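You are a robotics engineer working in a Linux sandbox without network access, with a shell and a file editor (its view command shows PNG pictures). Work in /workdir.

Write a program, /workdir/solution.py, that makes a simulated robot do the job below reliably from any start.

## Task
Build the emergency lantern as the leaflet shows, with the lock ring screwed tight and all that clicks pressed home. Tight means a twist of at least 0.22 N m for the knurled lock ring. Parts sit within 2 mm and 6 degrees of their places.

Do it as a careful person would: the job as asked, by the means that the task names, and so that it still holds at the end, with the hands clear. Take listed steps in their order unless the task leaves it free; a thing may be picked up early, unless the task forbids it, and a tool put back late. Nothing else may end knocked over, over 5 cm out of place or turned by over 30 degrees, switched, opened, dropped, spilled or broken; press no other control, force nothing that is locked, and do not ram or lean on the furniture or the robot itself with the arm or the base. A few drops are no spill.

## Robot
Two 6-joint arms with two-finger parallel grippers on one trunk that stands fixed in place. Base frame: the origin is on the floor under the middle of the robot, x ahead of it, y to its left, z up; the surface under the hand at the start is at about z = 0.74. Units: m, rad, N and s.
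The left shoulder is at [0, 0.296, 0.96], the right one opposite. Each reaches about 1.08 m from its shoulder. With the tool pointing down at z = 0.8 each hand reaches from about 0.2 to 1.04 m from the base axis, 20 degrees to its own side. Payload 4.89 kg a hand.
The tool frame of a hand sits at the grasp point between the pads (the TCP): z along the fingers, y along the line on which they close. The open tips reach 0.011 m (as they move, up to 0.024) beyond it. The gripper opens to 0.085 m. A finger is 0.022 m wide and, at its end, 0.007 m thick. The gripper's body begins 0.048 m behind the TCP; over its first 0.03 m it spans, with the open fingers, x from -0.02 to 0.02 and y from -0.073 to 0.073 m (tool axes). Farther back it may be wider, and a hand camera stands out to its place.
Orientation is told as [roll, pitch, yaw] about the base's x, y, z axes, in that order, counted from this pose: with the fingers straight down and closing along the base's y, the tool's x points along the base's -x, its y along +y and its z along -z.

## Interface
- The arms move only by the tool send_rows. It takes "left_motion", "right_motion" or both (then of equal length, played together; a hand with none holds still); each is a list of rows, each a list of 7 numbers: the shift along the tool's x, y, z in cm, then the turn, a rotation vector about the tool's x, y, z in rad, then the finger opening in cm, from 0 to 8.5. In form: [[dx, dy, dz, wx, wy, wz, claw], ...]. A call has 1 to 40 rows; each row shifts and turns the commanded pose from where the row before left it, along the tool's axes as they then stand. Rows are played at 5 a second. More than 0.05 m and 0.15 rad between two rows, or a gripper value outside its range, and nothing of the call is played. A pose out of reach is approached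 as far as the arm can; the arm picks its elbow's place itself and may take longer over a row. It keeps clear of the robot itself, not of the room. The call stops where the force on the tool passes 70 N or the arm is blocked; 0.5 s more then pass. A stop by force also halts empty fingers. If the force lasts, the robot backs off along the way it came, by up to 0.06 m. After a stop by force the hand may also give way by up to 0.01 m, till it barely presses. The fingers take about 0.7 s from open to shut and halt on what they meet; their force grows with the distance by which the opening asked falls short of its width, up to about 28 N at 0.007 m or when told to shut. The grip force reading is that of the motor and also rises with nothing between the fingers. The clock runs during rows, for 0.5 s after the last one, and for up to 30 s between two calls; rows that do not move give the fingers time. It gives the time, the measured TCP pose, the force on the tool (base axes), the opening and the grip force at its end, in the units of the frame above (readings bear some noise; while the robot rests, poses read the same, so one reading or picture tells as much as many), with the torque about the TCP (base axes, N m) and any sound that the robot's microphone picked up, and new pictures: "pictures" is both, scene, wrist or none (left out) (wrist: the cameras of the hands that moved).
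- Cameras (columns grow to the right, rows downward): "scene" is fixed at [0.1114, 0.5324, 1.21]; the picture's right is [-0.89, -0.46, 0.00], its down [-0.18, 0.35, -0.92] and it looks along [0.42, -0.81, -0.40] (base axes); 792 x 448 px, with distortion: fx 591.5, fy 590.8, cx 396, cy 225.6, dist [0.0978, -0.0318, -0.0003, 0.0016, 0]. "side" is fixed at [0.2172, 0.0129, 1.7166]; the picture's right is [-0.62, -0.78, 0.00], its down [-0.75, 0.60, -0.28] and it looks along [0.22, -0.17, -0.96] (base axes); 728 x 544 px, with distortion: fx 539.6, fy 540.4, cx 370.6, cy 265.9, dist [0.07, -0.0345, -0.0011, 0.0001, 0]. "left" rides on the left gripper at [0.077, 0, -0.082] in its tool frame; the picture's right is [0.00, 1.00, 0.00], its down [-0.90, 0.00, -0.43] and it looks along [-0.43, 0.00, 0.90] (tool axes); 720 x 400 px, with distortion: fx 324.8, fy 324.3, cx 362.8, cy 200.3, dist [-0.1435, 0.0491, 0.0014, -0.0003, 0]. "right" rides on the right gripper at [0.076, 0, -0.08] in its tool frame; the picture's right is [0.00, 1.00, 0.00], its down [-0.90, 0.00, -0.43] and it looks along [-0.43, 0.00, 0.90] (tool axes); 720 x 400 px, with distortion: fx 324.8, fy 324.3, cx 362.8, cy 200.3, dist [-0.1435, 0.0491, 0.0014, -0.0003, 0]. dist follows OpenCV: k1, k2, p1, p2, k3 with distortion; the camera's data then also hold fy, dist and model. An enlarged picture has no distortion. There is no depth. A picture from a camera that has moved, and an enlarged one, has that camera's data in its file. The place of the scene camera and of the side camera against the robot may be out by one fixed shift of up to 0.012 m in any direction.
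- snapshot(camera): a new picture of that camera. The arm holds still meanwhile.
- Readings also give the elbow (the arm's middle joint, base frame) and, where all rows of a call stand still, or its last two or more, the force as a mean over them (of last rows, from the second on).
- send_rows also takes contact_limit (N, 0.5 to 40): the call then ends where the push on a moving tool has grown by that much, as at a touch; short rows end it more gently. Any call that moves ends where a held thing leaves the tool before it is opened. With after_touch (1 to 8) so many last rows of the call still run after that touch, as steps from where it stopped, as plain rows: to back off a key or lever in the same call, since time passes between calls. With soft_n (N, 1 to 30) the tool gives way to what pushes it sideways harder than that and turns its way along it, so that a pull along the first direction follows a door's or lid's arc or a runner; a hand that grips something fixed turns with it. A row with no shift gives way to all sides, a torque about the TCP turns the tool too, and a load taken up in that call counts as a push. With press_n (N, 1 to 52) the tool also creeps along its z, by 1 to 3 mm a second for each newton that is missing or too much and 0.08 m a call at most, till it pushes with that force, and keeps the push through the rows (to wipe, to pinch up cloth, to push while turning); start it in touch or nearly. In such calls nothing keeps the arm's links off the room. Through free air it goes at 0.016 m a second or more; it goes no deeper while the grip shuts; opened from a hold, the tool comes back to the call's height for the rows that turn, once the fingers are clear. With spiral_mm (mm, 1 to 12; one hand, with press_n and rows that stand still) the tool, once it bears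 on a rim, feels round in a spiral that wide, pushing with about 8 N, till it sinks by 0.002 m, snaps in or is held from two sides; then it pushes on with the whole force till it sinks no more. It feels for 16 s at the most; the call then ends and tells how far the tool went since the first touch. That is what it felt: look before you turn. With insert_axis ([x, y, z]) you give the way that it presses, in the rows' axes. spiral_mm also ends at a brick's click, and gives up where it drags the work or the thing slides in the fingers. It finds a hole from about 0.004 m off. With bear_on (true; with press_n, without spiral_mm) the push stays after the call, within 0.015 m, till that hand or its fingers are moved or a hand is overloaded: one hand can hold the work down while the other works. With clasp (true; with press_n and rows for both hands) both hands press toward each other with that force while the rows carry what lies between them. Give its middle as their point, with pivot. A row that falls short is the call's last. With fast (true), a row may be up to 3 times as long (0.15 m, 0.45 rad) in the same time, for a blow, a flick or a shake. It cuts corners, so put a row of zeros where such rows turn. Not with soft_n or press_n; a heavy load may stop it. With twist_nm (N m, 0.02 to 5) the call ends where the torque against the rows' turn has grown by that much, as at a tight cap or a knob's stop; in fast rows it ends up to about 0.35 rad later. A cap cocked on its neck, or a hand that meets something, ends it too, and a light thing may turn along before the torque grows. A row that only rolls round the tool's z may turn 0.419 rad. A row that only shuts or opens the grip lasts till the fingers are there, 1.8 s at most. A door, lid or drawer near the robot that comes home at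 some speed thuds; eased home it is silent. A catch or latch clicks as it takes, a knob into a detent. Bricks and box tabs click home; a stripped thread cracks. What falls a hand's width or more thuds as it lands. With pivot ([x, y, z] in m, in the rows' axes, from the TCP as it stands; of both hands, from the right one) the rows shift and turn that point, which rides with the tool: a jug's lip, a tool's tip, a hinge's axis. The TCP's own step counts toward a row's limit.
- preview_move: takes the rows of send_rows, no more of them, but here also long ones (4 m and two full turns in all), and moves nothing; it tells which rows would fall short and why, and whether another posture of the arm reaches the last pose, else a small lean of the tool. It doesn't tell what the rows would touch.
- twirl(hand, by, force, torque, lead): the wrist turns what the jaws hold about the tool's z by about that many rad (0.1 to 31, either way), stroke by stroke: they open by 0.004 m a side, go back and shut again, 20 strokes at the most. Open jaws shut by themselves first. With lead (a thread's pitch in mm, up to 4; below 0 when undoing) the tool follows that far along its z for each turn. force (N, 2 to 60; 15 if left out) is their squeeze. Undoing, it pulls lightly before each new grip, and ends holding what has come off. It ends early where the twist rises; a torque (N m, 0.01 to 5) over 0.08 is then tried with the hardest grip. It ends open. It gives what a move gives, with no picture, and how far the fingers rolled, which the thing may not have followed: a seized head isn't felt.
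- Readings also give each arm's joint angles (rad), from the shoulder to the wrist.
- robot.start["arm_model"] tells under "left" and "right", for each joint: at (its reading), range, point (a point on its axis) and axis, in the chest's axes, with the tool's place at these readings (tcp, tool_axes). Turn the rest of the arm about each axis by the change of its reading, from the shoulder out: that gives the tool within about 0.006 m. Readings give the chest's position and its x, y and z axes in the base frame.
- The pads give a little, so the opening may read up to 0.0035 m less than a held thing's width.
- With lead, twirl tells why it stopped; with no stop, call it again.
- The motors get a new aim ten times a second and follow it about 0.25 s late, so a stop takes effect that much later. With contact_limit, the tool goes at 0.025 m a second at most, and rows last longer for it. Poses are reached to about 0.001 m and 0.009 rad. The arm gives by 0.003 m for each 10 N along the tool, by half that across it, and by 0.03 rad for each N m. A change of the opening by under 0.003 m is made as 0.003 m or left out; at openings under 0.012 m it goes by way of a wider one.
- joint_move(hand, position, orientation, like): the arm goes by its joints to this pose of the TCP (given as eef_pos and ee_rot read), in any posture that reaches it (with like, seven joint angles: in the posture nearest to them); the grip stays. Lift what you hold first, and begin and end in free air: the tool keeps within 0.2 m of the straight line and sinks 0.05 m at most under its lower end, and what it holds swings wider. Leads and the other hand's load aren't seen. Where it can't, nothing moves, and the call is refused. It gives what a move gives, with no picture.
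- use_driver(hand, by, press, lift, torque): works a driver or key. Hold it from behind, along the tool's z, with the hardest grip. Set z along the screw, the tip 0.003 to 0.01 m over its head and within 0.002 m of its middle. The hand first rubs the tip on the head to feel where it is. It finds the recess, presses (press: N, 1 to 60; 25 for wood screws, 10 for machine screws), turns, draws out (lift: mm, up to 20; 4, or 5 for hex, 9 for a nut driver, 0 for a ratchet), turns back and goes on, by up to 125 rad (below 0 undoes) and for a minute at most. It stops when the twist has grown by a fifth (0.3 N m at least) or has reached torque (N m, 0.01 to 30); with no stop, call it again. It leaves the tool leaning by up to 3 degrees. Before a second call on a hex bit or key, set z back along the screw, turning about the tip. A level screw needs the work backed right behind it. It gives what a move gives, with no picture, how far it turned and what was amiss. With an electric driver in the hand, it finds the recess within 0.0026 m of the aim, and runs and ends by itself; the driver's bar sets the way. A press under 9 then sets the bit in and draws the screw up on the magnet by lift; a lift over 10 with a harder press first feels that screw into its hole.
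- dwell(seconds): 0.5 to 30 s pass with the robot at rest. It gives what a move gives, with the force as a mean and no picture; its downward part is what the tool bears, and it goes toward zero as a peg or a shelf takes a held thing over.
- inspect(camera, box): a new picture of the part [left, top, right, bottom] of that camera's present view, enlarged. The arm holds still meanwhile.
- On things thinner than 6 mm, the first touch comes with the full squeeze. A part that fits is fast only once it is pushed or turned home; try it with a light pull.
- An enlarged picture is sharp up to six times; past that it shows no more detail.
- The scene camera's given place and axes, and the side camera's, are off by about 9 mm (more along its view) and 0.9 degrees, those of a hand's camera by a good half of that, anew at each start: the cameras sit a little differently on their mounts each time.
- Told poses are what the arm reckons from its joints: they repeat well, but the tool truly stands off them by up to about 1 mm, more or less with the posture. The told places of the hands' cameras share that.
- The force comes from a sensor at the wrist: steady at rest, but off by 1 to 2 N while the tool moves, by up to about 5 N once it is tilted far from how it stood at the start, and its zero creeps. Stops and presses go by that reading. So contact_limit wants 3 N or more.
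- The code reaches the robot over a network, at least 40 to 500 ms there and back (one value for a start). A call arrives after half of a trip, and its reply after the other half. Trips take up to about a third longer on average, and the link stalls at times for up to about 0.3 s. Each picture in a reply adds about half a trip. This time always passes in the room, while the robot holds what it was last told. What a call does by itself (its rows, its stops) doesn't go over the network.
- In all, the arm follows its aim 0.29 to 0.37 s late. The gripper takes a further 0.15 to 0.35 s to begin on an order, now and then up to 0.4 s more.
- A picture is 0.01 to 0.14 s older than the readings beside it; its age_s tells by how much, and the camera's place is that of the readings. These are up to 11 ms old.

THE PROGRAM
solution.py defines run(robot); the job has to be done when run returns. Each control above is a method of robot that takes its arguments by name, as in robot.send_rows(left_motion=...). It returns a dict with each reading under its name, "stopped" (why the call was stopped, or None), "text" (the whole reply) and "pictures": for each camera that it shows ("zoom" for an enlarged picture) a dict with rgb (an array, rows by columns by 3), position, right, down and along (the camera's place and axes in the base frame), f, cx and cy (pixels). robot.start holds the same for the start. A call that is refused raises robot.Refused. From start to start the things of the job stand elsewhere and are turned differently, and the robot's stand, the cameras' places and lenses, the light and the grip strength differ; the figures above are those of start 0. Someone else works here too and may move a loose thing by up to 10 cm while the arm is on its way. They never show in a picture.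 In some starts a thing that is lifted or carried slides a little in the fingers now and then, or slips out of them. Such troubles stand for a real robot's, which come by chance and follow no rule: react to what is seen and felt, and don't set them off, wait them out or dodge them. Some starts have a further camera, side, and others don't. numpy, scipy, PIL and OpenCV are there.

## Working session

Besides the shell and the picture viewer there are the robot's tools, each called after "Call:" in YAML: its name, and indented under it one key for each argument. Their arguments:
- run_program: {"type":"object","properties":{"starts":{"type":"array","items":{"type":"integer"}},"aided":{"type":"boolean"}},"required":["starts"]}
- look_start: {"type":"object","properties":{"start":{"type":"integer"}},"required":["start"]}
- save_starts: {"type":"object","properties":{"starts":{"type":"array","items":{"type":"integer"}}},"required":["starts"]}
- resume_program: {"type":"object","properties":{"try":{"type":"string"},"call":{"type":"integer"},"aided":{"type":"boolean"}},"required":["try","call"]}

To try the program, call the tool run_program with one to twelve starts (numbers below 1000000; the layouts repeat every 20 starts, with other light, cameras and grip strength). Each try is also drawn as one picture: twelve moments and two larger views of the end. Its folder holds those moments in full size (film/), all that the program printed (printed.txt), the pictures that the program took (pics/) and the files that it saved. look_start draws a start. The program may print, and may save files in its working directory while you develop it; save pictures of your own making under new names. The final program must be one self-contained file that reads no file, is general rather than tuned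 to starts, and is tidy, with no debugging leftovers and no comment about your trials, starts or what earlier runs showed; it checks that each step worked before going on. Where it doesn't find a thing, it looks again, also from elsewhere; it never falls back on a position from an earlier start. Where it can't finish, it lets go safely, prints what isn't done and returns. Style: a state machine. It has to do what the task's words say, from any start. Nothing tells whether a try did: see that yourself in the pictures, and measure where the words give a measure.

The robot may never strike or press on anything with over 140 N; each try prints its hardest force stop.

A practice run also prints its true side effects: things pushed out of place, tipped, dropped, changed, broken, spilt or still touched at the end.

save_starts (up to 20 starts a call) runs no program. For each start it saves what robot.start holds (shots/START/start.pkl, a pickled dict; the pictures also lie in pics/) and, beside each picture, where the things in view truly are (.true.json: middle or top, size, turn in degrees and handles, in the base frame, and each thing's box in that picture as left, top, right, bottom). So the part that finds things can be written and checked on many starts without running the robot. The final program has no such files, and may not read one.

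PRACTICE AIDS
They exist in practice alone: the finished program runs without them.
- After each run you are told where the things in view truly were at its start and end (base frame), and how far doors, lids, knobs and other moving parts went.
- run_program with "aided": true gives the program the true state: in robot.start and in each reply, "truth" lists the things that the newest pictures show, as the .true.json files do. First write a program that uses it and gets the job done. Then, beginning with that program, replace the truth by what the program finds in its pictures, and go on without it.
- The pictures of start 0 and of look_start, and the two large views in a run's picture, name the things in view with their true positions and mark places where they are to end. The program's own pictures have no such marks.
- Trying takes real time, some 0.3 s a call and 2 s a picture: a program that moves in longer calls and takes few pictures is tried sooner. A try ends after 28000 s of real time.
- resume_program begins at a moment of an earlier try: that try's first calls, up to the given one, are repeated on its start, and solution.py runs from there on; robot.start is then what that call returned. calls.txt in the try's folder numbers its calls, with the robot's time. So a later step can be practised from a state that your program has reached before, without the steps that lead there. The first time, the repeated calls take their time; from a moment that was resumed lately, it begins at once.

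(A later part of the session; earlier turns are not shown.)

```bash
cd /workdir; cat src/a_geometry.py src/b_shapes.py src/b_table.py
```

```text
"""Builds the emergency lantern of the leaflet.

The hand cameras are calibrated on the finger pads, the parts are found by fitting their
shapes to the pictures, and each part is taken with a grip that also suits its seat.
Lengths are metres, except in the shape and grip tables, which are millimetres.
"""
from collections import Counter
from dataclasses import dataclass
from functools import cached_property, lru_cache
from itertools import product

import cv2
import numpy as np
from scipy.spatial import ConvexHull
from scipy.spatial.transform import Rotation

MM = 1e-3
UP = np.array([0., 0., 1.])
TOOL_DOWN = np.diag([-1., 1., -1.])
TABLE = 0.74
BOARD_TOP = TABLE + 6 * MM
WIDE_OPEN = 85 * MM


class Trouble(Exception):
    """A step did not work; the state machine decides how to go on."""


def first(entry):
    return entry[0]


# ---------------------------------------------------------------- poses

def turn(vector):
    return cv2.Rodrigues(np.asarray(vector, float))[0]


def turn_vector(R):
    return Rotation.from_matrix(R).as_rotvec()


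def pose(position=(0, 0, 0), R=np.eye(3)):
    T = np.eye(4)
    T[:3, :3], T[:3, 3] = R, position
    return T


def twist(T):
    return np.r_[T[:3, 3], turn_vector(T[:3, :3])]


def spin(angle):
    return pose(R=turn([0, 0, angle]))


def hand_down(position, yaw=0.):
    return pose(position, turn(yaw * UP) @ TOOL_DOWN)


def shifted(T, shift):
    T = T.copy()
    T[..., :3, 3] += shift
    return T


def raised(T, height):
    return shifted(T, height * UP)


def inverse(T):
    return pose(-T[:3, :3].T @ T[:3, 3], T[:3, :3].T)


def apply(T, points):
    return np.asarray(points) @ T[:3, :3].T + T[:3, 3]


def norm(v):
    return np.sqrt(np.einsum('...i,...i', v, v))


def unit(v):
    return v / np.maximum(norm(v), 1e-12)[..., None]


def swing(a, b):
    """The shortest turn that takes the unit vector a to b, as a rotation vector."""
    axis = np.cross(a, b)
    if norm(axis) < 1e-9:
        return np.zeros(3) if np.dot(a, b) > 0 else np.pi * unit(np.cross(a, np.roll(a, 1) + [0, 1e-3, 0]))
    return unit(axis) * np.arctan2(norm(axis), np.dot(a, b))


def lean_and_yaw(R):
    """Splits R into a lean of its z axis and a yaw: R = turn(lean) @ turn(yaw * UP)."""
    lean = swing(UP, R[:, 2])
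    level = turn(-lean) @ R
    return lean, np.arctan2(level[1, 0], level[0, 0])


def wrapped(angle):
    return (angle + np.pi) % (2 * np.pi) - np.pi


def apart(A, B):
    """The distance and the angle between two poses."""
    return norm(A[:3, 3] - B[:3, 3]), norm(turn_vector(A[:3, :3].T @ B[:3, :3]))


# ---------------------------------------------------------------- meshes

def rect(width, depth, radius=0, x=0, y=0):
    corners = []
    for k, (sx, sy) in enumerate(((1, 1), (-1, 1), (-1, -1), (1, -1))):
        for a in (np.linspace(0, np.pi / 2, 6) + k * np.pi / 2 if radius else [0]):
            corners.append((x + sx * (width / 2 - radius) + radius * np.cos(a),
                            y + sy * (depth / 2 - radius) + radius * np.sin(a)))
    return np.array(corners)


def circle(radius, x=0, y=0, n=32):
    a = np.arange(n) * 2 * np.pi / n
    return np.stack([x + radius * np.cos(a), y + radius * np.sin(a)], 1)


def loft(*levels, capped=True):
    """A solid through a list of (outline, height)."""
    rings = [np.column_stack([outline, np.broadcast_to(z, len(outline))]) for outline, z in levels]
    if capped:
        first, last = (np.broadcast_to(r.mean(0), r.shape) for r in (rings[0], rings[-1]))
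        rings = [first] + rings + [last]
    return np.array(rings)


def box(width, depth, bottom, top, x=0, y=0, radius=0):
    outline = rect(width, depth, radius, x, y)
    return loft((outline, bottom), (outline, top))


def lathe(*profile, x=0, y=0, n=32, capped=True):
    return loft(*[(circle(r, x, y, n), z) for r, z in profile], capped=capped)


def socket(outer, inner, bottom, top, floor, x=0, y=0, lead=1.2):
    wall, hole = rect(*outer, 0, x, y), rect(*inner, 0, x, y)
    mouth = rect(inner[0] + 2 * lead, inner[1] + 2 * lead, 0, x, y)
    return loft((wall, bottom), (wall, top), (mouth, top), (hole, top - lead), (hole, floor))


def facing(solid):
    """Lays a solid down so that its height points to the front (-y) and its y points up."""
    return np.stack([solid[..., 0], -solid[..., 2], solid[..., 1]], -1)


class Mesh:
    """Solids (in millimetres), each with the tone that it shows in a picture."""

    def __init__(self, solids):
        points, quads, edges, sides, owner = [], [], [], [], []
        for k, (solid, _) in enumerate(solids):
            levels, around, _ = solid.shape
            v = np.arange(levels * around).reshape(levels, around) + sum(map(len, points))
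            w = np.roll(v, -1, 1)
            f = np.arange((levels - 1) * around).reshape(-1, around) + len(owner)
            quads.append(np.stack([v[:-1], w[:-1], w[1:], v[1:]], -1).reshape(-1, 4))
            edges += [np.stack([v[:-1], w[:-1]], -1), np.stack([v[:-1], v[1:]], -1)]
            sides += [np.stack([f, np.roll(f, 1, 0)], -1), np.stack([np.roll(f, 1, 1), f], -1)]
            points.append(solid.reshape(-1, 3) * MM)
            owner += [k] * f.size
        self.tones = [tone for _, tone in solids]
        self.owner = np.array(owner)
        self.points, self.quads = np.vstack(points), np.vstack(quads)
        corners = self.points[self.quads]
        cross = np.cross(corners[:, 2] - corners[:, 0], corners[:, 3] - corners[:, 1])
        self.areas, self.normals, self.centres = norm(cross) / 2, unit(cross), corners.mean(1)
        edges, sides = (np.vstack([a.reshape(-1, 2) for a in group]) for group in (edges, sides))
        bend = (self.normals[sides[:, 0]] * self.normals[sides[:, 1]]).sum(1)
        real = (norm(self.points[edges[:, 0]] - self.points[edges[:, 1]]) > 2e-5) & (bend < 0.9999)
        self.edges, self.sides, self.sharp = edges[real], sides[real], bend[real] < 0.85
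        halves = np.vstack([self.quads[:, [0, 1, 2]], self.quads[:, [0, 2, 3]]])
        a, b, c = self.points[halves.T]
        real = norm(np.cross(b - a, c - a)) > 1e-8
        self.triangles, self.triangle_face = halves[real], np.tile(np.arange(len(self.quads)), 2)[real]
        self.middle = (self.points.min(0) + self.points.max(0)) / 2
        self.radius = norm(self.points - self.middle).max()

    def fronts(self, eye):
        return ((eye - self.centres) * self.normals).sum(1) > 0

    @lru_cache(None)
    def cloud(self, spacing=3 * MM):
        """Points all over the surface, edges and corners included."""
        found = []
        for a, b, c, d in self.points[self.quads]:
            s, t = (np.linspace(0, 1, int(np.ceil(max(norm(p), norm(q)) / spacing)) + 1)
                    for p, q in ((b - a, c - d), (d - a, c - b)))
            s, t = s[:, None, None], t[:, None]
            found.append(((a + (b - a) * s) * (1 - t) + (d + (c - d) * s) * t).reshape(-1, 3))
        found = np.vstack(found)
        return found[np.unique(np.round(found / spacing * 2.5), axis=0, return_index=True)[1]]

    @cached_property
    def spots(self):
        """Points inside the faces that have a known tone, and the face of each."""
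        weight = self.areas / np.sqrt(np.bincount(self.owner, self.areas))[self.owner]
        weight = np.cumsum(weight * np.array([tone is not None for tone in self.tones])[self.owner])
        k = np.arange(360 if weight[-1] else 0)
        face = np.searchsorted(weight, (k + 0.5) / 360 * weight[-1])
        s, t = (0.12 + 0.76 * (k[:, None] * step % 1) for step in (0.7549, 0.5698))
        a, b, c, d = self.points[self.quads[face].T]
        return (a + (b - a) * s) * (1 - t) + (d + (c - d) * s) * t, face


# ---------------------------------------------------------------- shapes
# A part's frame is that of its seat: x along the lantern toward the relay, y to the back, z up.

def chassis_shape():
    step = rect(131.8, 51.6, 6.6)
    solids = [box(138, 58, 0, 7.5, radius=9.7),
              loft((step, 7.5), (step, 11.4), (rect(128.7, 48.5, 5.1), 13)),
              socket((57.4, 25.4), (53, 21), 13, 22.9, 13.1, -26.1, 11),
              socket((34.9, 30.8), (28.8, 24.8), 13, 29.9, 25, 36.1, 7)]
    solids += [box(6.5, 8.2, 13, 31, x, -8) for x in (-51.4, -0.8)]
    return [(solid, 'dark') for solid in solids]


def battery_shape():
    return [(box(51.8, 19.7, 0, 35.8), 'blue'), (facing(box(41.6, 20, 9.85, 9.9, 0, 21)), 'label')]


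def card_shape():
    solids = [(box(50, 1.6, 0, 42), 'red'), (facing(box(11.8, 9.8, 0.8, 3, -12, 30)), 'dark'),
              (facing(box(11.3, 10.8, 0.8, 5.3, 11.5, 28.5, 1.5)), 'dark')]
    return solids + [(facing(lathe((3.1, 0.8), (3.1, 5), x=x, y=16.7, n=12)), None) for x in (-7, 1)]


def blade(width, length, x, y):
    full = rect(0.8, width, 0, x, y)
    return loft((rect(0.8, width - 3, 0, x, y), -length), (full, 1.5 - length), (full, 0)), None


def relay_shape():
    return [(box(27.8, 23.7, 0, 26), 'dark')] + [blade(6.3, 12, x, y) for x in (-7.5, 7.5) for y in (-6, 6)]


def shell_shape():
    def wall(width, depth, radius):
        outline = rect(width, depth, radius)
        slots = [(x + dx, -depth / 2) for x in (-30.15, 30.15) for dx in (-14.5, -13.21, -13.2, 13.2, 13.21, 14.5)]
        return np.vstack([outline[:18], slots, outline[18:]])
    top = np.r_[[57.8] * 18, [57.8, 56.5, 27.7, 27.7, 56.5, 57.8] * 2, [57.8] * 6]
    outer, inner = wall(138.2, 58, 9.8), wall(132.4, 52.2, 6.9)
    return [(loft((inner, 0), (outer, 0), (outer, top), (inner, top), (inner, 0), capped=False), 'green')]


def panel_shape(*rounds):
    solids = [(box(31, 1.85, 0, 32, 0, y), 'dark') for y in (-2.68, 2.68)] + [(box(25.2, 3.5, 2.2, 31.95), 'dark')]
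    return solids + [(facing(lathe((r, a), (r, b), y=16, n=20)), tone) for r, a, b, tone in rounds]


def rocker_shape():
    return panel_shape((8, -8.95, -3.6, 'dark'), (10.4, 3.6, 5.3, 'dark'), (7.25, 5.3, 7.8, 'red'))


def jack_shape():
    return panel_shape((5.1, -8.8, -3.6, 'metal'), (7.7, 3.6, 5.6, 'metal'), (3.1, 5.6, 5.65, 'dark'))


def deck_shape():
    collar = lathe((25.2, 7.9), (25.2, 16.4), (24.5, 17), (23.9, 15), (18.8, 15), (17.5, 13.7), (17.5, 8))
    solids = [(box(138, 58, 0, 7.9, radius=9.5), 'green'), (collar, 'green'),
              (socket((13.8, 34.2), (9.5, 29.9), 7.9, 27.2, 22.2, -43.35), 'dark'),
              (lathe((3, 10.3), (3, 18.4), (2, 19.4), x=42.25, n=12), None),
              (lathe((5.2, 7.9), (5.2, 10.1), x=42.25, n=6), None)]
    return solids + [(socket((13.4, 17.6), (8.6, 12.6), 7.9, 17.9, 8.1, x), 'green') for x in (-61.4, 61.4)]


def diode_shape():
    return [(lathe((17.1, 0), (17.1, 18)), 'grey'), (lathe((9.1, 18), (9.1, 22.8), (7.9, 24), n=24), 'grey'),
            (lathe((5.5, 24), (5.2, 24.6), (3, 25.3), n=16), 'yellow')]


def reflector_shape():
    return [(lathe((9.75, 0), (18.05, 0), (18.05, 18), (16.9, 18), (9.75, 7.4), (9.75, 0), capped=False), None)]


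def dome_shape():
    a = np.linspace(0, np.pi / 2, 7)
    shoulder = zip(13 + 8.4 * np.cos(a), 46.4 + 7.5 * np.sin(a))
    return [(lathe((23.4, 0), (23.4, 2.5), (21.4, 2.5), *shoulder), 'white')]


def ring_shape():
    profile = (26.3, 0), (29, 0), (29, 12), (28, 13), (21.9, 13), (21.9, 11.5), (26.3, 11.5), (26.3, 0)
    return [(lathe(*profile, capped=False), 'dark')]


def fuse_shape():
    return [(box(8.6, 29.1, 0, 21.4), 'yellow')] + [blade(8.25, 12.9, 0, y) for y in (-8.15, 8.15)]


def knob_shape():
    return [(lathe((8.95, 0), (8.95, 14), (8, 15), n=24), 'orange')]


def handle_shape():
    solids = [box(7.6, 11.4, 0, 85.9, x) for x in (-61.4, 61.4)]
    solids += [facing(box(130.3, 10, -5.9, 5.9, 0, 90.7)), facing(box(69.5, 11.6, -6.7, 6.7, 0, 90.7))]
    return [(solid, 'dark') for solid in solids]


def tip_of(opening):
    """How far the finger tips stand out beyond the TCP."""
    return np.sqrt(0.0575 ** 2 - (opening / 2 - 0.0057) ** 2) - 0.0335


def pads_shape():
    """The finger pads of the wide open gripper, in the tool's frame."""
    tip, length = tip_of(0.0851) / MM, 37.6
    outline = np.vstack([rect(22, 2 * length, 4.3, 0, tip - length)[:12], [(-11, tip - length), (11, tip - length)]]) - [0.55, 0.1]
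    layers = (43.05, 44.55), (44.55, 49.7), (-44.55, -43.05), (-49.7, -44.55)
    return [(facing(loft((outline, a), (outline, b))), None) for a, b in layers]


@lru_cache(None)
def gripper_mesh(opening_mm):
    """The gripper as blocks in the tool's frame."""
    def link(a, b, half_width, half_thickness):
        along = unit(np.subtract(b, a))
        across = np.array([-along[1], along[0]]) * half_thickness
        a, b = a - 0.7 * half_thickness * along, b + 0.7 * half_thickness * along
        outline = np.array([a - across, b - across, b + across, a + across])
        return loft((outline, -half_width), (outline, half_width))[..., [2, 0, 1]]
    y, tip, share = opening_mm / 2, tip_of(opening_mm * MM) / MM, opening_mm / 85
    knuckle, heel, crank = (y + 8, tip - 42), (y + 27, tip - 49), (55 + 13 * share, -62 - 24 * share)
    finger = [box(22, 7.5, tip - 38, tip, 0, y + 3.75), box(22, 6, tip - 38, tip - 6, 0, y + 10.5),
              link(knuckle, heel, 14, 6.5), link((11, -77), knuckle, 19.5, 6), link(heel, crank, 13, 6.5)]
    body = [loft((rect(40, 84), -102), (rect(40, 84), -78), (rect(40, 42), -48)),
            lathe((39, -150), (39, -101), n=12), box(60, 34, -128, -82, 68), box(26, 36, -121, -82, -44)]
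    return Mesh([(solid, None) for solid in finger + [solid * [-1, -1, 1] for solid in finger] + body])


# ---------------------------------------------------------------- parts

SIDES = {'bottom': (0, 0, -1), 'top': (0, 0, 1), 'front': (0, -1, 0), 'back': (0, 1, 0), 'left': (-1, 0, 0), 'right': (1, 0, 0)}
FLANKS = 'front', 'back', 'left', 'right'
QUARTER_TURNS = Rotation.create_group('O').as_matrix().round()
ROUND = 0
X, Y, Z = range(3)


def lying(side, yaw):
    return turn(yaw * UP) @ turn(swing(np.array(SIDES[side], float), -UP))


@dataclass(eq=False)
class Part:
    name: str
    shape: list
    host: str = None  # the part that its seat is measured from
    seat: tuple = (0, 0, 0)
    entry: float = 0  # how far above its seat it can first touch the lantern
    zones: tuple = ()  # (axis, middle, size) of the blocks that the pads may close on
    ways: int = 1  # how many ways round it fits its seat
    rests: tuple = ('bottom',)  # the sides that it is likely to lie on
    stands: tuple = ('bottom',)  # the sides that it may be set down on
    press: tuple = None  # for a part that clicks: the height of the face to press on, and the opening that suits it

    def __post_init__(self):
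        self.mesh, self.tone = Mesh(self.shape), self.shape[0][1]
        self.seat, self.entry = pose(np.array(self.seat) * MM), self.entry * MM
        self.telling = 0 if self.tone in ('white', 'grey', None) else 0.6  # how far its tone tells it from the table
        body = Mesh([entry for entry in self.shape if entry[1]] or self.shape).points
        self.size = np.ptp(body, axis=0)
        self.middle = self.size[2] / 2 * UP
        hull = ConvexHull(body)
        self.hull, self.planes = body[hull.vertices] - self.middle, hull.equations
        count = self.ways or 24
        self.symmetries = np.array([spin(2 * np.pi * k / count) for k in range(count)])
        turns = []
        for R in QUARTER_TURNS:
            if abs(abs(R) @ self.size - self.size).max() < 4.5 * MM and not any(self.same_way(R, other) for other in turns):
                turns.append(R)
        self.lookalikes = [pose(self.middle, R) @ pose(-self.middle) for R in turns]

    def same_way(self, A, B, limit=0.2):
        """Whether two rotations leave the part the same way round."""
        x, _, z = (A[:3, :3] * B[:3, :3]).sum(0)
        return min(z, {ROUND: 1, 1: x, 2: abs(x)}[self.ways]) > np.cos(limit)

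    def alike(self, A, B):
        near = norm(apply(A, self.middle) - apply(B, self.middle)) < 3 * MM
        return near and any(self.same_way(A, B @ alike) for alike in self.lookalikes)

    def overlaps(self, T, things):
        """Whether one of the things, other than a stand, reaches well into the part."""
        for mesh, other in (thing for thing in things if thing[0] not in STANDS):
            cores = [mesh.middle] * (4 if mesh.radius < 0.045 else 0)
            points = apply(inverse(T) @ other, np.vstack([mesh.cloud(), *cores]))
            points = points[norm(points - self.middle) < self.mesh.radius]
            if ((points @ self.planes[:, :3].T + self.planes[:, 3]).max(1) < -3.5 * MM).sum() > 3:
                return True
        return False

    def height_lying(self, R):
        """How high its middle is over what it lies on."""
        return -((self.mesh.points - self.middle) @ R[2]).min()

    def placed(self, spot, R):
        return pose(spot + self.height_lying(R) * UP, R) @ pose(-self.middle)

    def rest_of(self, T):
        return max(SIDES, key=lambda side: -T[2, :3] @ SIDES[side])

    @lru_cache(None)
    def level_turns(self, rests):
        """Rotations that cover the ways in which the part may lie on these sides, save those that look alike."""
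        same = [T[:3, :3] for T in self.lookalikes if abs(T[:3, :3]) @ self.size @ self.size > 0.995 * self.size @ self.size]
        count = int(np.clip(self.mesh.radius / (1.5 * MM), 12, 36))
        turns = []
        for R in (lying(side, yaw) for side in rests for yaw in np.arange(2 * count) * np.pi / count):
            if not any(self.same_way(R @ alike, other, 0.02) for alike in same for other in turns):
                turns.append(R)
        return turns

    @cached_property
    def grips(self):
        """All ways to hold the part: the tool's poses in its frame, the widths held, and how poor each hold is."""
        found = []
        for axis, middle, size in self.zones:
            middle, size = np.array(middle) * MM, np.array(size) * MM
            width, face = size[axis], np.where(np.arange(3) == axis, 0, size)
            face = (np.mgrid[:16, :16].reshape(2, -1).T / 16 - 15 / 32) @ np.delete(np.diag(face), axis, 0)
            for degrees in range(0, 360, 15):
                y = np.eye(3)[axis]
                z = turn(np.radians(degrees) * y) @ -np.eye(3)[X if axis == Z else Z]
                R = np.column_stack([np.cross(y, z), y, z])
                (u, _, v), cloud = (face @ R).T, (self.mesh.cloud(1.5 * MM) - middle) @ R
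                beside = abs(cloud[:, 1]) - width / 2
                shares = [0] if self.ways == ROUND else [0, -0.5, 0.5] if degrees % 90 == 0 else np.linspace(-0.9, 0.9, 9)
                for aside in np.array(shares) * (u.max() + 4 * MM):
                    off = abs(cloud[:, 0] - aside)
                    lanes = ((off < 12 * MM) & (beside > 0.3 * MM) & (beside < 20 * MM), -0.8 * MM), \
                        ((off < 21 * MM) & (beside > 0.3 * MM), 36 * MM), (off < 45 * MM, 52 * MM)
                    deepest = min(v.max() + 3 * MM, *(cloud[lane, 2].min(initial=1) + room for lane, room in lanes))
                    for depth in np.arange(deepest, v.min() + 3 * MM, -max(1.3 * MM, np.ptp(v) / 16)):
                        touched = face[(abs(u - aside) < 10.5 * MM) & (v < depth - 0.3 * MM) & (v > depth - 36 * MM)]
                        if len(touched) / 256 * size.prod() / width > 20 * MM ** 2:
                            spread = np.sqrt(touched.var(0).sum())
                            lever = norm((middle + touched.mean(0) - self.middle)[:2])
                            cost = (3 * MM / spread) ** 2 + lever / 0.06 + abs(aside) / 0.05
                            G = pose(middle + R @ [aside, 0, depth - tip_of(width)], R)
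                            found += [(G @ spin(half), width, cost) for half in (0, np.pi)[:1 + (self.ways == 1)]]
        return [np.array(column) for column in zip(*found)]


def round_zone(radius, bottom, top):
    return (Y, (0, 0, (bottom + top) / 2), (6, 2 * radius, top - bottom)),


def block_zones(middle, size):
    return (X, middle, size), (Y, middle, size)


PANEL = dict(entry=30, zones=block_zones((0, 0, 16), (31, 7.2, 32)), rests=('bottom', 'front', 'back'))
BOARD = Part('board', [(box(270, 230, 0, 6), 'wood')], ways=2)
PARTS = {part.name: part for part in (
    Part('chassis', chassis_shape(), zones=((Y, (-26.1, 11, 18), (57.4, 25.4, 9.8)), *block_zones((36.1, 7, 21.5), (34.9, 30.8, 16.8)))),
    Part('battery', battery_shape(), 'chassis', (-26.1, 11, 13.1), 10, block_zones((0, 0, 17.9), (51.8, 19.7, 35.8)), stands=tuple(SIDES)),
    Part('card', card_shape(), 'chassis', (-26.1, -8, 13), 18, ((Y, (0, 0, 21), (50, 1.6, 42)),), stands=()),
    Part('relay', relay_shape(), 'chassis', (36.1, 7, 25), 17, block_zones((0, 0, 13), (27.8, 23.7, 26)), 2, FLANKS + ('bottom',), FLANKS, (26, 0)),
    Part('shell', shell_shape(), 'chassis', (0, 0, 7.5), 48, ((Y, (0, 0, 28.9), (32, 58, 57.8)),), stands=('bottom', 'top', 'back'), press=(57.8, 48)),
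    Part('rocker', rocker_shape(), 'shell', (-30.15, -27.55, 26), **PANEL),
    Part('jack', jack_shape(), 'shell', (30.15, -27.55, 26), **PANEL),
    Part('deck', deck_shape(), 'shell', (0, 0, 57.8), 5,
         ((Y, (0, 0, 4), (110, 58, 7.9)), *block_zones((-43.35, 0, 17.6), (13.8, 34.2, 19.2))), press=(16, 36)),
    Part('diode', diode_shape(), 'deck', (0, 0, 8), 9, round_zone(17.1, 0, 18), ROUND),
    Part('reflector', reflector_shape(), 'deck', (0, 0, 26), 8, round_zone(18.05, 0, 18), ROUND),
    Part('dome', dome_shape(), 'deck', (0, 0, 15), 30, round_zone(21.4, 2.5, 46), ROUND),
    Part('ring', ring_shape(), 'deck', (0, 0, 8.2), 61, round_zone(29, 0, 12), ROUND),
    Part('fuse', fuse_shape(), 'deck', (-43.35, 0, 22.2), 18, (*block_zones((0, 0, 10.7), (8.6, 29.1, 21.4)), (Z, (0, 0, 4.25), (4, 21, 34.3))), 2,
         ('left', 'right', 'bottom'), ('left', 'right'), (21.4, 0)),
    Part('knob', knob_shape(), 'deck', (42.25, 0, 10.5), 9, round_zone(8.95, 0, 14), ROUND, press=(15, 0)),
    Part('handle', handle_shape(), 'deck', (0, 0, 8.1), 10, ((Y, (0, 0, 90.7), (69.5, 13.4, 11.6)),), 2, stands=('front',), press=(96.5, 0)),
)}
EASIEST_FIRST = 'deck shell handle chassis battery card dome ring knob fuse diode relay rocker jack reflector'.split()
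LAMP_PARTS = 'deck handle dome ring knob fuse diode reflector'.split()

# The grey stands on the right and on the left board.
STANDS = (Mesh([(solid, None) for solid in (box(35, 15.5, 6, 20, -108, -70), box(18, 14, 6, 16, 120, -61.4), box(18, 14, 6, 16, 120, 61.4))]),
          Mesh([(solid, None) for solid in (box(30, 33, 6, 19.5, -95, -72.5), box(9, 7, 6, 20, -13, -19.5), box(9, 7, 6, 20, -13, -70.5),
                                            *(socket((14.5, 39), (9.5, 34), 6, 10, 6, -95, y, 0.1) for y in (65, -5.5)))]))
```

```bash
cd /workdir; cat src/c_vision.py
```

```text
# ---------------------------------------------------------------- pictures

JOLTS = np.random.default_rng(0).normal(size=(12, 6))


def lookup(image, uv):
    """The image's values at pixel positions (..., 2)."""
    flat = np.asarray(uv, np.float32).reshape(-1, 2)
    padded = np.vstack([flat, np.zeros((256 - len(flat) % 256, 2), np.float32)]).reshape(-1, 256, 2)
    values = cv2.remap(image, padded, None, cv2.INTER_LINEAR, borderMode=cv2.BORDER_REPLICATE)
    return values.reshape(-1, *image.shape[2:])[:len(flat)].reshape(uv.shape[:-1] + image.shape[2:])


def ramp(x, start, end):
    return np.clip((x - start) / (end - start), 0, 1)


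def tone_share(tone, colours):
    """How well colours (logarithmic, with the table's grey as zero) agree with a tone."""
    red, green, blue = np.moveaxis(colours, -1, 0)
    light, warm, yellowish = colours.max(-1), red - green, green - blue
    plain = ramp(abs(warm), 0.3, 0.18) * ramp(abs(yellowish), 0.5, 0.3)
    return {
        'green': lambda: ramp(warm, -0.08, -0.25) * ramp(yellowish, 0.05, 0.2),
        'blue': lambda: ramp(yellowish, -0.1, -0.22),
        'red': lambda: ramp(warm, 0.16, 0.28) * ramp(warm - yellowish, -0.12, 0.02),
        'orange': lambda: ramp(warm, 0.2, 0.33) * ramp(yellowish - warm, -0.15, 0.02),
        'yellow': lambda: ramp(yellowish, 0.5, 0.8) * ramp(warm, 0.4, 0.28) * ramp(warm, -0.2, -0.08),
        'wood': lambda: ramp(yellowish, 0.08, 0.16) * ramp(warm, 0.03, 0.07) * ramp(warm, 0.3, 0.22) * ramp(light, -0.9, -0.6),
        'dark': lambda: ramp(light, -0.3, -0.65) * np.maximum(plain, ramp(light, -1.1, -1.4)),
        'metal': lambda: ramp(light, -0.85, -0.5) * ramp(warm, 0.3, 0.2),
        'label': lambda: ramp(light, -0.9, -0.6) * ramp(yellowish, -0.2, -0.08),
        'grey': lambda: ramp(light, -1.1, -0.7) * ramp(abs(yellowish), 0.3, 0.15) * plain,
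        'white': lambda: ramp(light, -0.6, -0.3) * ramp(abs(yellowish), 0.26, 0.14) * plain,
        None: lambda: ramp(light, -1.1, -0.7) * ramp(abs(warm), 0.35, 0.25),
    }[tone]()


class View:
    """A picture of a hand camera, with the hand's pose at the time."""

    def __init__(self, rgb, f, centre, tool, width, camera):
        self.rgb, self.f, self.centre, self.tool, self.camera = rgb, f, np.array(centre), tool, camera
        self.pose = tool @ camera.mount
        self.from_room = inverse(self.pose)
        self.gripper = gripper_mesh(round(width / MM)), tool
        self.size = np.array(rgb.shape[1::-1])
        self.maps = {}

    @property
    def range(self):
        """How far off the table is in the middle of the picture."""
        ray = self.pose[:3, :3] @ np.r_[(self.size / 2 - self.centre) / self.f, 1]
        return (self.pose[2, 3] - TABLE) / max(-ray[2], 0.3)

    def pixels(self, points):
        return points[..., :2] / np.maximum(points[..., 2:], 1e-3) * self.f + self.centre

    def project(self, points):
        return self.pixels(apply(self.from_room, points))

    def scale(self, point):
        """Pixels a metre at that point."""
        return self.f / max(self.from_room[2, :3] @ point + self.from_room[2, 3], 0.02)

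    def inside(self, uv, margin=0):
        return ((uv > margin) & (uv < self.size - 1 - margin)).all(-1)

    def shows(self, point, radius):
        return self.inside(self.project(point), -radius * self.scale(point))

    def colours(self, blur):
        if blur not in self.maps:
            smooth = cv2.GaussianBlur(self.rgb.astype(np.float32), (0, 0), blur)
            self.maps[blur] = np.log((smooth + 12) / np.float32(self.camera.grey + 12))
        return self.maps[blur]

    def clear_of(self, things):
        """A map that is 1 where none of the things shows."""
        mask = np.ones(self.rgb.shape[:2], np.uint8)
        for corners in np.clip(self.pixels(self.faces(things)), -1e4, 1e4).round().astype(np.int32):
            cv2.fillConvexPoly(mask, corners, 0)
        mask[[0, -1]] = mask[:, [0, -1]] = 0
        return cv2.erode(mask, np.ones((7, 7), np.uint8)).astype(np.float32)

    def faces(self, things):
        """The triangles of the things that face the camera, in its frame."""
        found = [np.zeros((0, 3, 3))]
        for mesh, T in things:
            relative = self.from_room @ T
            corners = apply(relative, mesh.points)[mesh.triangles[mesh.fronts(inverse(relative)[:3, 3])[mesh.triangle_face]]]
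            found.append(corners[corners[..., 2].min(1) > 0.01])
        return np.concatenate(found)

    def hidden(self, points, faces, margin=0.4 * MM):
        """Which of the points, in the camera's frame, lie behind one of the faces."""
        result = np.zeros(len(points), bool)
        if not len(points):
            return result
        uv, corners = self.pixels(points).astype(np.float32), self.pixels(faces).astype(np.float32)
        low, high = corners.min(1), corners.max(1)
        near = np.flatnonzero(((high > uv.min(0)) & (low < uv.max(0))).all(1))
        (u, v), (left, top), (right, bottom) = uv.T[..., None], low[near].T.copy(), high[near].T.copy()
        i, j = np.nonzero((u > left) & (u < right) & (v > top) & (v < bottom))
        spokes = corners[near[j]] - uv[i, None]
        a, b = spokes[:, [1, 2, 0]], spokes[:, [2, 0, 1]]
        shares = a[..., 0] * b[..., 1] - a[..., 1] * b[..., 0]
        area = shares.sum(1)
        within = (shares * area[:, None] >= 0).all(1) & (abs(area) > 1e-3)
        i, depth = i[within], area[within] / (shares[within] / faces[near[j[within]], :, 2]).sum(1)
        result[i[depth < points[i, 2] - margin]] = True
        return result


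class Edges:
    """Points along those edges of a shape that a view shows."""

    def __init__(self, view, mesh, T, blockers=(), most=400):
        self.view = view
        relative = view.from_room @ T
        corners = apply(relative, mesh.points)
        fronts = mesh.fronts(inverse(relative)[:3, 3])[mesh.sides]
        drawn = (fronts[:, 0] != fronts[:, 1]) | (mesh.sharp & fronts[:, 0])
        ends = corners[mesh.edges[drawn]]
        spans = view.pixels(ends[:, 1]) - view.pixels(ends[:, 0])
        total = np.cumsum(norm(spans))
        self.spacing = max(4, total[-1] / most)
        at = np.arange(min(self.spacing, total[-1]) / 2, total[-1], self.spacing)
        k = np.searchsorted(total, at)
        points = ends[k, 1] + (ends[k, 0] - ends[k, 1]) * ((total[k] - at) / norm(spans[k]))[:, None]
        normals = unit(spans[k]) @ [[0, -1], [1, 0]]
        aside = np.column_stack([normals, 0 * at]) * points[:, 2:] / view.f
        own, others = view.faces([(mesh, T)]), view.faces(blockers)
        seen = view.inside(view.pixels(points), 4)
        for offset, faces in ((4, others), (-4, others), (0, own)):
            seen[seen] = ~view.hidden((points + offset * aside)[seen], faces)
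        ahead, behind = (view.hidden(9 * (points + offset * aside)[seen], own) for offset in (1.5, -1.5))
        self.points = apply(inverse(relative), points[seen])
        self.normals = np.where((ahead & ~behind)[:, None], -normals[seen], normals[seen])
        self.outline = ahead != behind
        self.tone = mesh.tones[0]
        self.toned = self.outline & np.array([tone == self.tone for tone in mesh.tones])[mesh.owner[mesh.sides[drawn, 0][k][seen]]]

    def spill(self, T, pixels):
        """For each point of the outline, how much the shape's tone still shows just outside it."""
        outside = self.view.project(apply(T, self.points)) + pixels * self.normals
        return self.outline * tone_share(self.tone, lookup(self.view.colours(0.7), outside))

    def match(self, T, reach):
        """For each point, how many pixels off the likeliest step in colour lies, and how clear it is."""
        step = max(1., reach / 10)
        image = self.view.colours(round(max(0.7, 0.6 * step) * 2 + 0.6) / 2 - 0.3)
        offsets = np.arange(-np.ceil(reach / step) - 2, np.ceil(reach / step) + 2.5) * step
        lines = self.view.project(apply(T, self.points))[:, None] + self.normals[:, None] * offsets[:, None]
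        along = 1.5 * step * self.normals[:, None, ::-1] * [-1, 1]
        colours = lookup(image, np.stack([lines - along, lines, lines + along])).mean(0)
        change = norm(colours[:, 2:] - colours[:, :-2])
        before, here, after = change[:, :-2], change[:, 1:-1], change[:, 2:]
        peak = (here >= before) & (here > after)
        offsets = offsets[2:-2] + step / 2 * (before - after) / np.where(peak, before - 2 * here + after - 1e-9, -np.inf)
        clarity = peak * here ** 2 / (here ** 2 + 0.12 ** 2)
        tones = tone_share(self.tone, colours)
        tones = np.where(self.toned[:, None], 0.5 + 0.5 * tones[:, :-4] - 0.3 * tones[:, 4:], 1)
        best = np.argmax(tones * clarity * np.sqrt(np.minimum(here, 1)) * np.exp(-0.5 * (offsets / (0.6 * reach)) ** 2), 1)
        return offsets[np.arange(len(best)), best], clarity[np.arange(len(best)), best]


def fit(mesh, T, views, frame, slack, reaches, blockers=lambda view: (), expected=None):
    """Moves a shape until its edges lie on those in the pictures.

    slack says how far it may be off the expected pose, along and about the axes of frame;
    reaches say how far off an edge is looked for, round by round.
    """
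    expected = T if expected is None else expected
    change, stiffness = twist(inverse(frame) @ T @ inverse(expected) @ frame), 1 / np.square(slack)
    for reach in reaches:
        sets = [edges for edges in (Edges(view, mesh, T, blockers(view)) for view in views) if len(edges.points) > 8]
        for _ in range(3):
            matrix, pull = np.diag(stiffness), -stiffness * change
            for edges in sets:
                view, points = edges.view, apply(T, edges.points)
                scale, seen = view.scale(points.mean(0)), apply(view.from_room, points)
                pixels = max(reach * scale, 2.)
                offsets, clarity = edges.match(T, pixels)
                weights = clarity * np.maximum(0, 1 - (offsets / pixels) ** 2) ** 2 * np.where(edges.outline, 1, 0.6)
                weights *= min(1, 150 / len(points)) / (0.5 * pixels) ** 2
                slope = np.column_stack([edges.normals, -(edges.normals * seen[:, :2]).sum(1) / seen[:, 2]])
                slope = (slope * view.f / seen[:, 2:]) @ view.pose[:3, :3].T @ frame[:3, :3]
                rows = np.column_stack([slope, np.cross(apply(inverse(frame), points) - change[:3], slope)])
                # Blur makes an outline look wider or narrower; that swell is left free.
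                swell = (weights * edges.outline) @ np.column_stack([rows, offsets, edges.outline])
                share = swell[:6] / (swell[7] + 1 / (0.5 + 0.05 * MM * scale) ** 2)
                matrix += rows.T @ (rows * weights[:, None]) - np.outer(share, swell[:6])
                pull += rows.T @ (weights * offsets) - share * swell[6]
            change = change + np.linalg.solve(matrix, pull)
            T = frame @ pose(change[:3], turn(change[3:])) @ inverse(frame) @ expected
    return T


def edge_support(mesh, T, views, blockers=lambda view: (), tolerance=0.6 * MM, telling=0):
    """The share of a shape's outline, and of its inner edges, that the pictures bear out, and the outline's length."""
    sums = np.zeros((2, 2))
    for view in views:
        edges = Edges(view, mesh, T, blockers(view))
        if len(edges.points):
            scale = view.scale(apply(T, mesh.middle))
            pixels = max(tolerance * scale, 1.3)
            offsets, clarity = edges.match(T, 1.5 * pixels)
            found = clarity * np.exp(-0.5 * (offsets / pixels) ** 2) - telling * edges.spill(T, 3 * pixels)
            sums += np.array([[found[chosen].sum(), chosen.sum()] for chosen in (edges.outline, ~edges.outline)]) * edges.spacing / scale
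    return *(sums[:, 0] / np.maximum(sums[:, 1], 1e-6)), sums[0, 1]


def tone_support(mesh, T, views, blockers):
    """How well the pictures show the tones that the shape should show; each tone counts."""
    points, faces = mesh.spots
    sums = {}
    for view in views:
        relative = view.from_room @ T
        seen = apply(relative, points)
        slant = (unit(inverse(relative)[:3, 3] - points) * mesh.normals[faces]).sum(1)
        shown = (slant > 0.15) & view.inside(view.pixels(seen), 2)
        shown[shown] = ~view.hidden(seen[shown], view.faces([(mesh, T), *blockers(view)]), 0.03 * MM)
        for tone in set(mesh.tones) - {None}:
            chosen = shown & np.array([tone == other for other in mesh.tones])[mesh.owner[faces]]
            shares = tone_share(tone, lookup(view.colours(0.7), view.pixels(seen[chosen])))
            sums[tone] = sums.get(tone, 0) + np.array([shares @ slant[chosen], slant[chosen].sum()])
    if not sums:
        return 0.9
    good, total = np.array(list(sums.values())).T
    return np.sqrt(total) @ (good / (total + 1e-9)) / (np.sqrt(total).sum() + 1e-9)


class Camera:
    """Where a hand camera truly sits, and what the table's grey looks like to it."""

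    def __init__(self):
        self.mount = pose([0.0768, 0, -0.081], turn([0, -0.4467, 0]) @ turn([0, 0, np.pi / 2]))
        self.grey = np.full(3, 160.)

    def balance(self, rgb):
        """Takes the grey from the bright, least warm part of a picture of the table."""
        colours = np.log(cv2.resize(rgb, None, fx=0.2, fy=0.2, interpolation=cv2.INTER_AREA).reshape(-1, 3) + 12.)
        colours = colours[colours.min(1) > np.percentile(colours.min(1), 45)]
        cool = colours[:, 2] - colours[:, 0]
        low, high = np.percentile(cool, [60, 95])
        self.grey = 0.9 * np.exp(np.median(colours[(cool >= low) & (cool <= high)], 0)) - 12

    def calibrate(self, views):
        """Corrects the mount with pictures of the wide open finger pads; returns how well they fit."""
        pads, tool, frame = Mesh(pads_shape()), views[0].tool, views[0].pose
        shifts = np.mgrid[-16:17, -16:17, -26:27:2].reshape(3, -1).T * MM
        scores = np.zeros((len(shifts), 4))
        for view in views:
            edges = Edges(view, pads, tool, most=300)
            tip = edges.points[:, 2] > tip_of(WIDE_OPEN) - 3 * MM
            free = edges.outline & (tip | (abs(edges.points[:, 1]) < 44 * MM) & (edges.points[:, 2] > -20 * MM))
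            points, groups = edges.points[free], np.eye(4)[(2 * tip + (edges.points[:, 1] > 0))[free]]
            uv, out = view.pixels(apply(inverse(frame) @ tool, points) + shifts[:, None]), 7 * edges.normals[free]
            light = view.colours(4).max(2)
            scores += np.clip(lookup(light, uv + out) - lookup(light, uv - out), -0.5, 0.7) @ (groups / (groups.sum(0) + 1))
        scores = scores.min(1) + scores.mean(1)
        support, found = 0, tool
        slack, reaches = np.repeat([0.01, 0.012], 3), np.array([1.6, 0.9, 0.5, 0.3]) * MM
        for depth in np.arange(-24, 25, 4) * MM:
            shift = shifts[np.argmax(np.where(abs(shifts[:, 2] - depth) < 2.1 * MM, scores, -np.inf))]
            trial = fit(pads, pose(frame[:3, :3] @ shift) @ tool, views, frame, slack, reaches, expected=tool)
            support, found = max((support, found), (edge_support(pads, trial, views, tolerance=0.25 * MM)[0], trial), key=first)
        for jolt in JOLTS:
            trial = fit(pads, found @ pose(0.5 * MM * jolt[:3], turn(0.012 * jolt[3:])), views, frame, slack, reaches[1:], expected=tool)
            support, found = max((support, found), (edge_support(pads, trial, views, tolerance=0.25 * MM)[0], trial), key=first)
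        self.mount = inverse(found) @ frame
        return support


# ---------------------------------------------------------------- finding parts

class Search:
    """Looks for one part in a set of views, among things whose places are known."""

    def __init__(self, part, views, others):
        self.part, self.views, self.others = part, views, others
        self.grid = np.clip(0.06 * part.mesh.radius, 2.4 * MM, 8 * MM)

    def blockers(self, view):
        return [view.gripper, *self.others]

    @cached_property
    def layers(self):
        """For each view: its colours with the part's tone as a fourth channel, and where nothing known is in the way."""
        found = []
        for view in self.views:
            blur = float(np.clip(round(view.f / view.range * self.grid * 0.7) / 2, 1, 5))
            colours = view.colours(blur)
            found.append((view, np.dstack([colours, tone_share(self.part.tone, colours)]), view.clear_of(self.blockers(view))))
        return found

    def outline_scores(self, R, centres, layers):
        """How well the part's outline shows with its middle at each of the centres, which lie close together."""
        good, total = np.zeros(len(centres)), np.full(len(centres), 12.)
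        middle = centres.mean(0)
        for view, layer, clear in layers:
            hull = cv2.convexHull(view.project(self.part.hull @ R.T + middle).astype(np.float32))[:, 0]
            spans = np.vstack([hull[1:], hull[:1]]) - hull
            ends = np.cumsum(norm(spans))
            at = np.arange(0.5, 30, dtype=np.float32) / 30 * ends[-1]
            k = np.searchsorted(ends, at)
            along = unit(spans[k])
            shifts = np.float32(view.project(centres) - view.project(middle))
            points = (hull[k] + spans[k] - along * (ends[k] - at)[:, None]).ravel() + np.tile(shifts, 30)
            out = np.float32(along[:, ::-1] * [1, -1] * 0.7 * self.grid * view.scale(middle)).ravel()
            inner, outer, seen = (cv2.remap(image, uv.reshape(-1, 30, 2), None, cv2.INTER_NEAREST)
                                  for image, uv in ((layer, points - out), (layer, points + out), (clear, points)))
            change = cv2.transform(np.square(inner - outer), np.array([[1., 1, 1, 0]]))
            good += (seen * change / (change + 0.04) * (0.15 + 0.85 * inner[..., 3]) * (1 - self.part.telling * outer[..., 3])).sum(1)
            total += seen.sum(1)
        return good / total

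    def layers_at(self, point):
        return [entry for entry in self.layers if entry[0].shows(point, 0.5 * self.part.mesh.radius)]

    def likely_cells(self, cells):
        """Those of a grid of places where the part's tone shows in most views."""
        present = np.zeros(cells.shape[:2], np.float32)
        for height in self.part.size[2] * np.array([0.15, 0.5, 0.95]):
            sums = np.zeros((2, *present.shape))
            for view, layer, clear in self.layers:
                uv = view.project(cells + height * UP)
                sums += lookup(clear, uv) * np.array([lookup(layer, uv)[..., 3], np.ones(present.shape)])
            present = np.maximum(present, sums[0] / (sums[1] + 0.3))
        gap = int(norm(self.part.mesh.cloud()[:, :2]).min() / self.grid) + 2
        return cv2.dilate(np.uint8(present > 0.55), np.ones((2 * gap + 1, 2 * gap + 1), np.uint8)) > 0

    def guesses(self, low, high, rests, count):
        """The best (score, rotation, middle) of the part lying level anywhere in an area."""
        x, y = np.meshgrid(np.arange(low[0], high[0], self.grid), np.arange(low[1], high[1], self.grid))
        cells = np.dstack([x, y, np.full(x.shape, TABLE + 4 * MM)])
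        cells = cells[self.likely_cells(cells)]
        tiles = (cells[:, :2] - low[:2]) // (25 * self.grid) @ [1, 100]
        found = []
        for tile in np.unique(tiles):
            layers = self.layers_at(cells[tiles == tile].mean(0) + self.part.middle)
            for R in self.part.level_turns(rests):
                centres = cells[tiles == tile] + self.part.height_lying(R) * UP
                scores = self.outline_scores(R, centres, layers)
                found.append((scores.max(), R, centres[np.argmax(scores)]))
        kept = []
        for guess in sorted(found, key=first, reverse=True):
            near = [other for other in kept if norm(other[2] - guess[2]) < 0.6 * self.part.mesh.radius]
            if len(kept) < count and len(near) < 3 and all(np.trace(other[1].T @ guess[1]) < 2.8 for other in near):
                kept.append(guess)
        return kept

    def nudged(self, guess):
        """Improves a guess by leaning, turning and shifting it in small steps."""
        shifts = np.mgrid[-2:3, -2:3, -1:2].reshape(3, -1).T * 1.5 * MM
        step = min(0.12, 4 * MM / self.part.mesh.radius)
        layers = self.layers_at(guess[2])
        for _ in range(4):
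            _, R, middle = before = guess
            for change in np.vstack([np.zeros(3), np.eye(3), -np.eye(3)]) * step:
                scores = self.outline_scores(turn(change) @ R, middle + shifts, layers)
                guess = max(guess, (scores.max() - 0.002, turn(change) @ R, middle + shifts[np.argmax(scores)]), key=first)
            if guess is before:
                break
        return guess

    def judged(self, T):
        """(score, T): how well the pictures bear out the part at T."""
        mesh, views = self.part.mesh, self.showing(T)
        outline, inner, length = edge_support(mesh, T, views, self.blockers, telling=self.part.telling)
        lowest = apply(T, mesh.points)[:, 2].min()
        likely = ramp(length, 0, 5 * mesh.radius) * ramp(lowest, TABLE - 15 * MM, TABLE - 3 * MM)
        return likely * (0.6 * outline + 0.4 * inner) * (0.1 + 0.9 * tone_support(mesh, T, views, self.blockers)), T

    def showing(self, T):
        return [view for view in self.views if view.shows(apply(T, self.part.middle), 0.6 * self.part.mesh.radius)]

    def fitted(self, T, reaches=(2.5, 1.3, 0.7), slack=np.repeat([4 * MM, 0.1], 3)):
        frame = pose(apply(T, self.part.middle))
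        return self.judged(fit(self.part.mesh, T, self.showing(T), frame, slack, np.array(reaches) * MM, self.blockers))

    def turned_right(self, T, rests):
        """Tries the ways round that look alike from afar; the best comes first."""
        trials = [T @ alike for alike in self.part.lookalikes]
        return sorted((self.fitted(T) for T in trials if self.part.rest_of(T) in rests), key=first, reverse=True)

    def levelled(self, T):
        """The part lying level on the table or on a board, about where T has it."""
        R = turn(swing(T[:3, :3] @ SIDES[self.part.rest_of(T)], -UP)) @ T[:3, :3]
        middle = apply(T, self.part.middle)
        return [self.part.placed(np.r_[middle[:2], height], R) for height in (TABLE, BOARD_TOP)]

    def polished(self, best, rests):
        """Fits again from poses close by, as a fit can catch on the wrong one of two parallel edges."""
        part, angle = self.part, min(0.12, 2.5 * MM / self.part.mesh.radius)
        for jolt in JOLTS[:8]:
            T = best[1] @ pose(part.middle + MM * jolt[:3], turn(angle * jolt[3:])) @ pose(-part.middle)
            best = max(best, self.fitted(T, (1.8, 1, 0.6)), key=first)
        level = [self.fitted(T, (2, 1, 0.6), [4 * MM, 4 * MM, 2 * MM, 0.003, 0.003, 0.08]) for T in self.levelled(best[1])]
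        best = max([best] + [(score + 0.025, T) for score, T in level], key=first)
        return max([best] + self.turned_right(best[1], rests), key=first)

    def within(self, low, high, rests):
        """The best (score, T) in an area."""
        part = self.part
        guesses = sorted(((*self.nudged(guess), guess) for guess in self.guesses(low, high, rests, 10)), key=first, reverse=True)
        best, tried = (0, None), []
        for score, R, middle, (_, level, lying) in guesses:
            leaning, flat = (pose(at, turned) @ pose(-part.middle) for at, turned in ((middle, R), (lying, level)))
            if len(tried) > 4 or score < 0.7 * best[0] or part.overlaps(flat, self.others) or any(part.alike(leaning, T) for T in tried):
                continue
            tried.append(leaning)
            score, T = max((self.fitted(T, (3, 1.5)) for T in (leaning, flat)), key=first)
            if score > 0.45 * best[0] and not part.overlaps(T, self.others):
                best = max([best] + self.turned_right(T, rests), key=first)
        return best


def find_boards(views):
    """The poses of the two wooden parts boards, the right one first, or None."""
    step = 5 * MM
    x, y = np.mgrid[0.2:1.2:step, -0.8:0.6:step]
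    cells = np.dstack([x, y, np.full(x.shape, BOARD_TOP)])
    wood = np.max([lookup(tone_share('wood', view.colours(1.5)), view.project(cells)) * view.inside(view.project(cells))
                   for view in views], 0).astype(np.float32)
    yaws, scores = np.arange(-0.5, 0.51, 0.025), []
    for yaw in yaws:
        beyond = (abs(np.moveaxis(np.mgrid[-42:43, -42:43], 0, -1) * step @ turn(yaw * UP)[:2, :2]) - BOARD.size[:2] / 2).max(-1)
        kernel = np.select([beyond < 0, beyond < 0.025], [1, -1]) / (beyond < 0).sum()
        scores.append(cv2.filter2D(wood, -1, kernel, borderType=cv2.BORDER_CONSTANT))
    scores, boards = np.array(scores), []
    while len(boards) < 2 and scores.max() > 0.4:
        k, i, j = np.unravel_index(np.argmax(scores), scores.shape)
        boards.append(pose([x[i, j], y[i, j], TABLE], turn(yaws[k] * UP)))
        scores[:, norm(cells - cells[i, j]) < 0.25] = 0
    return sorted(boards, key=lambda T: T[1, 3]) if len(boards) == 2 else None
```

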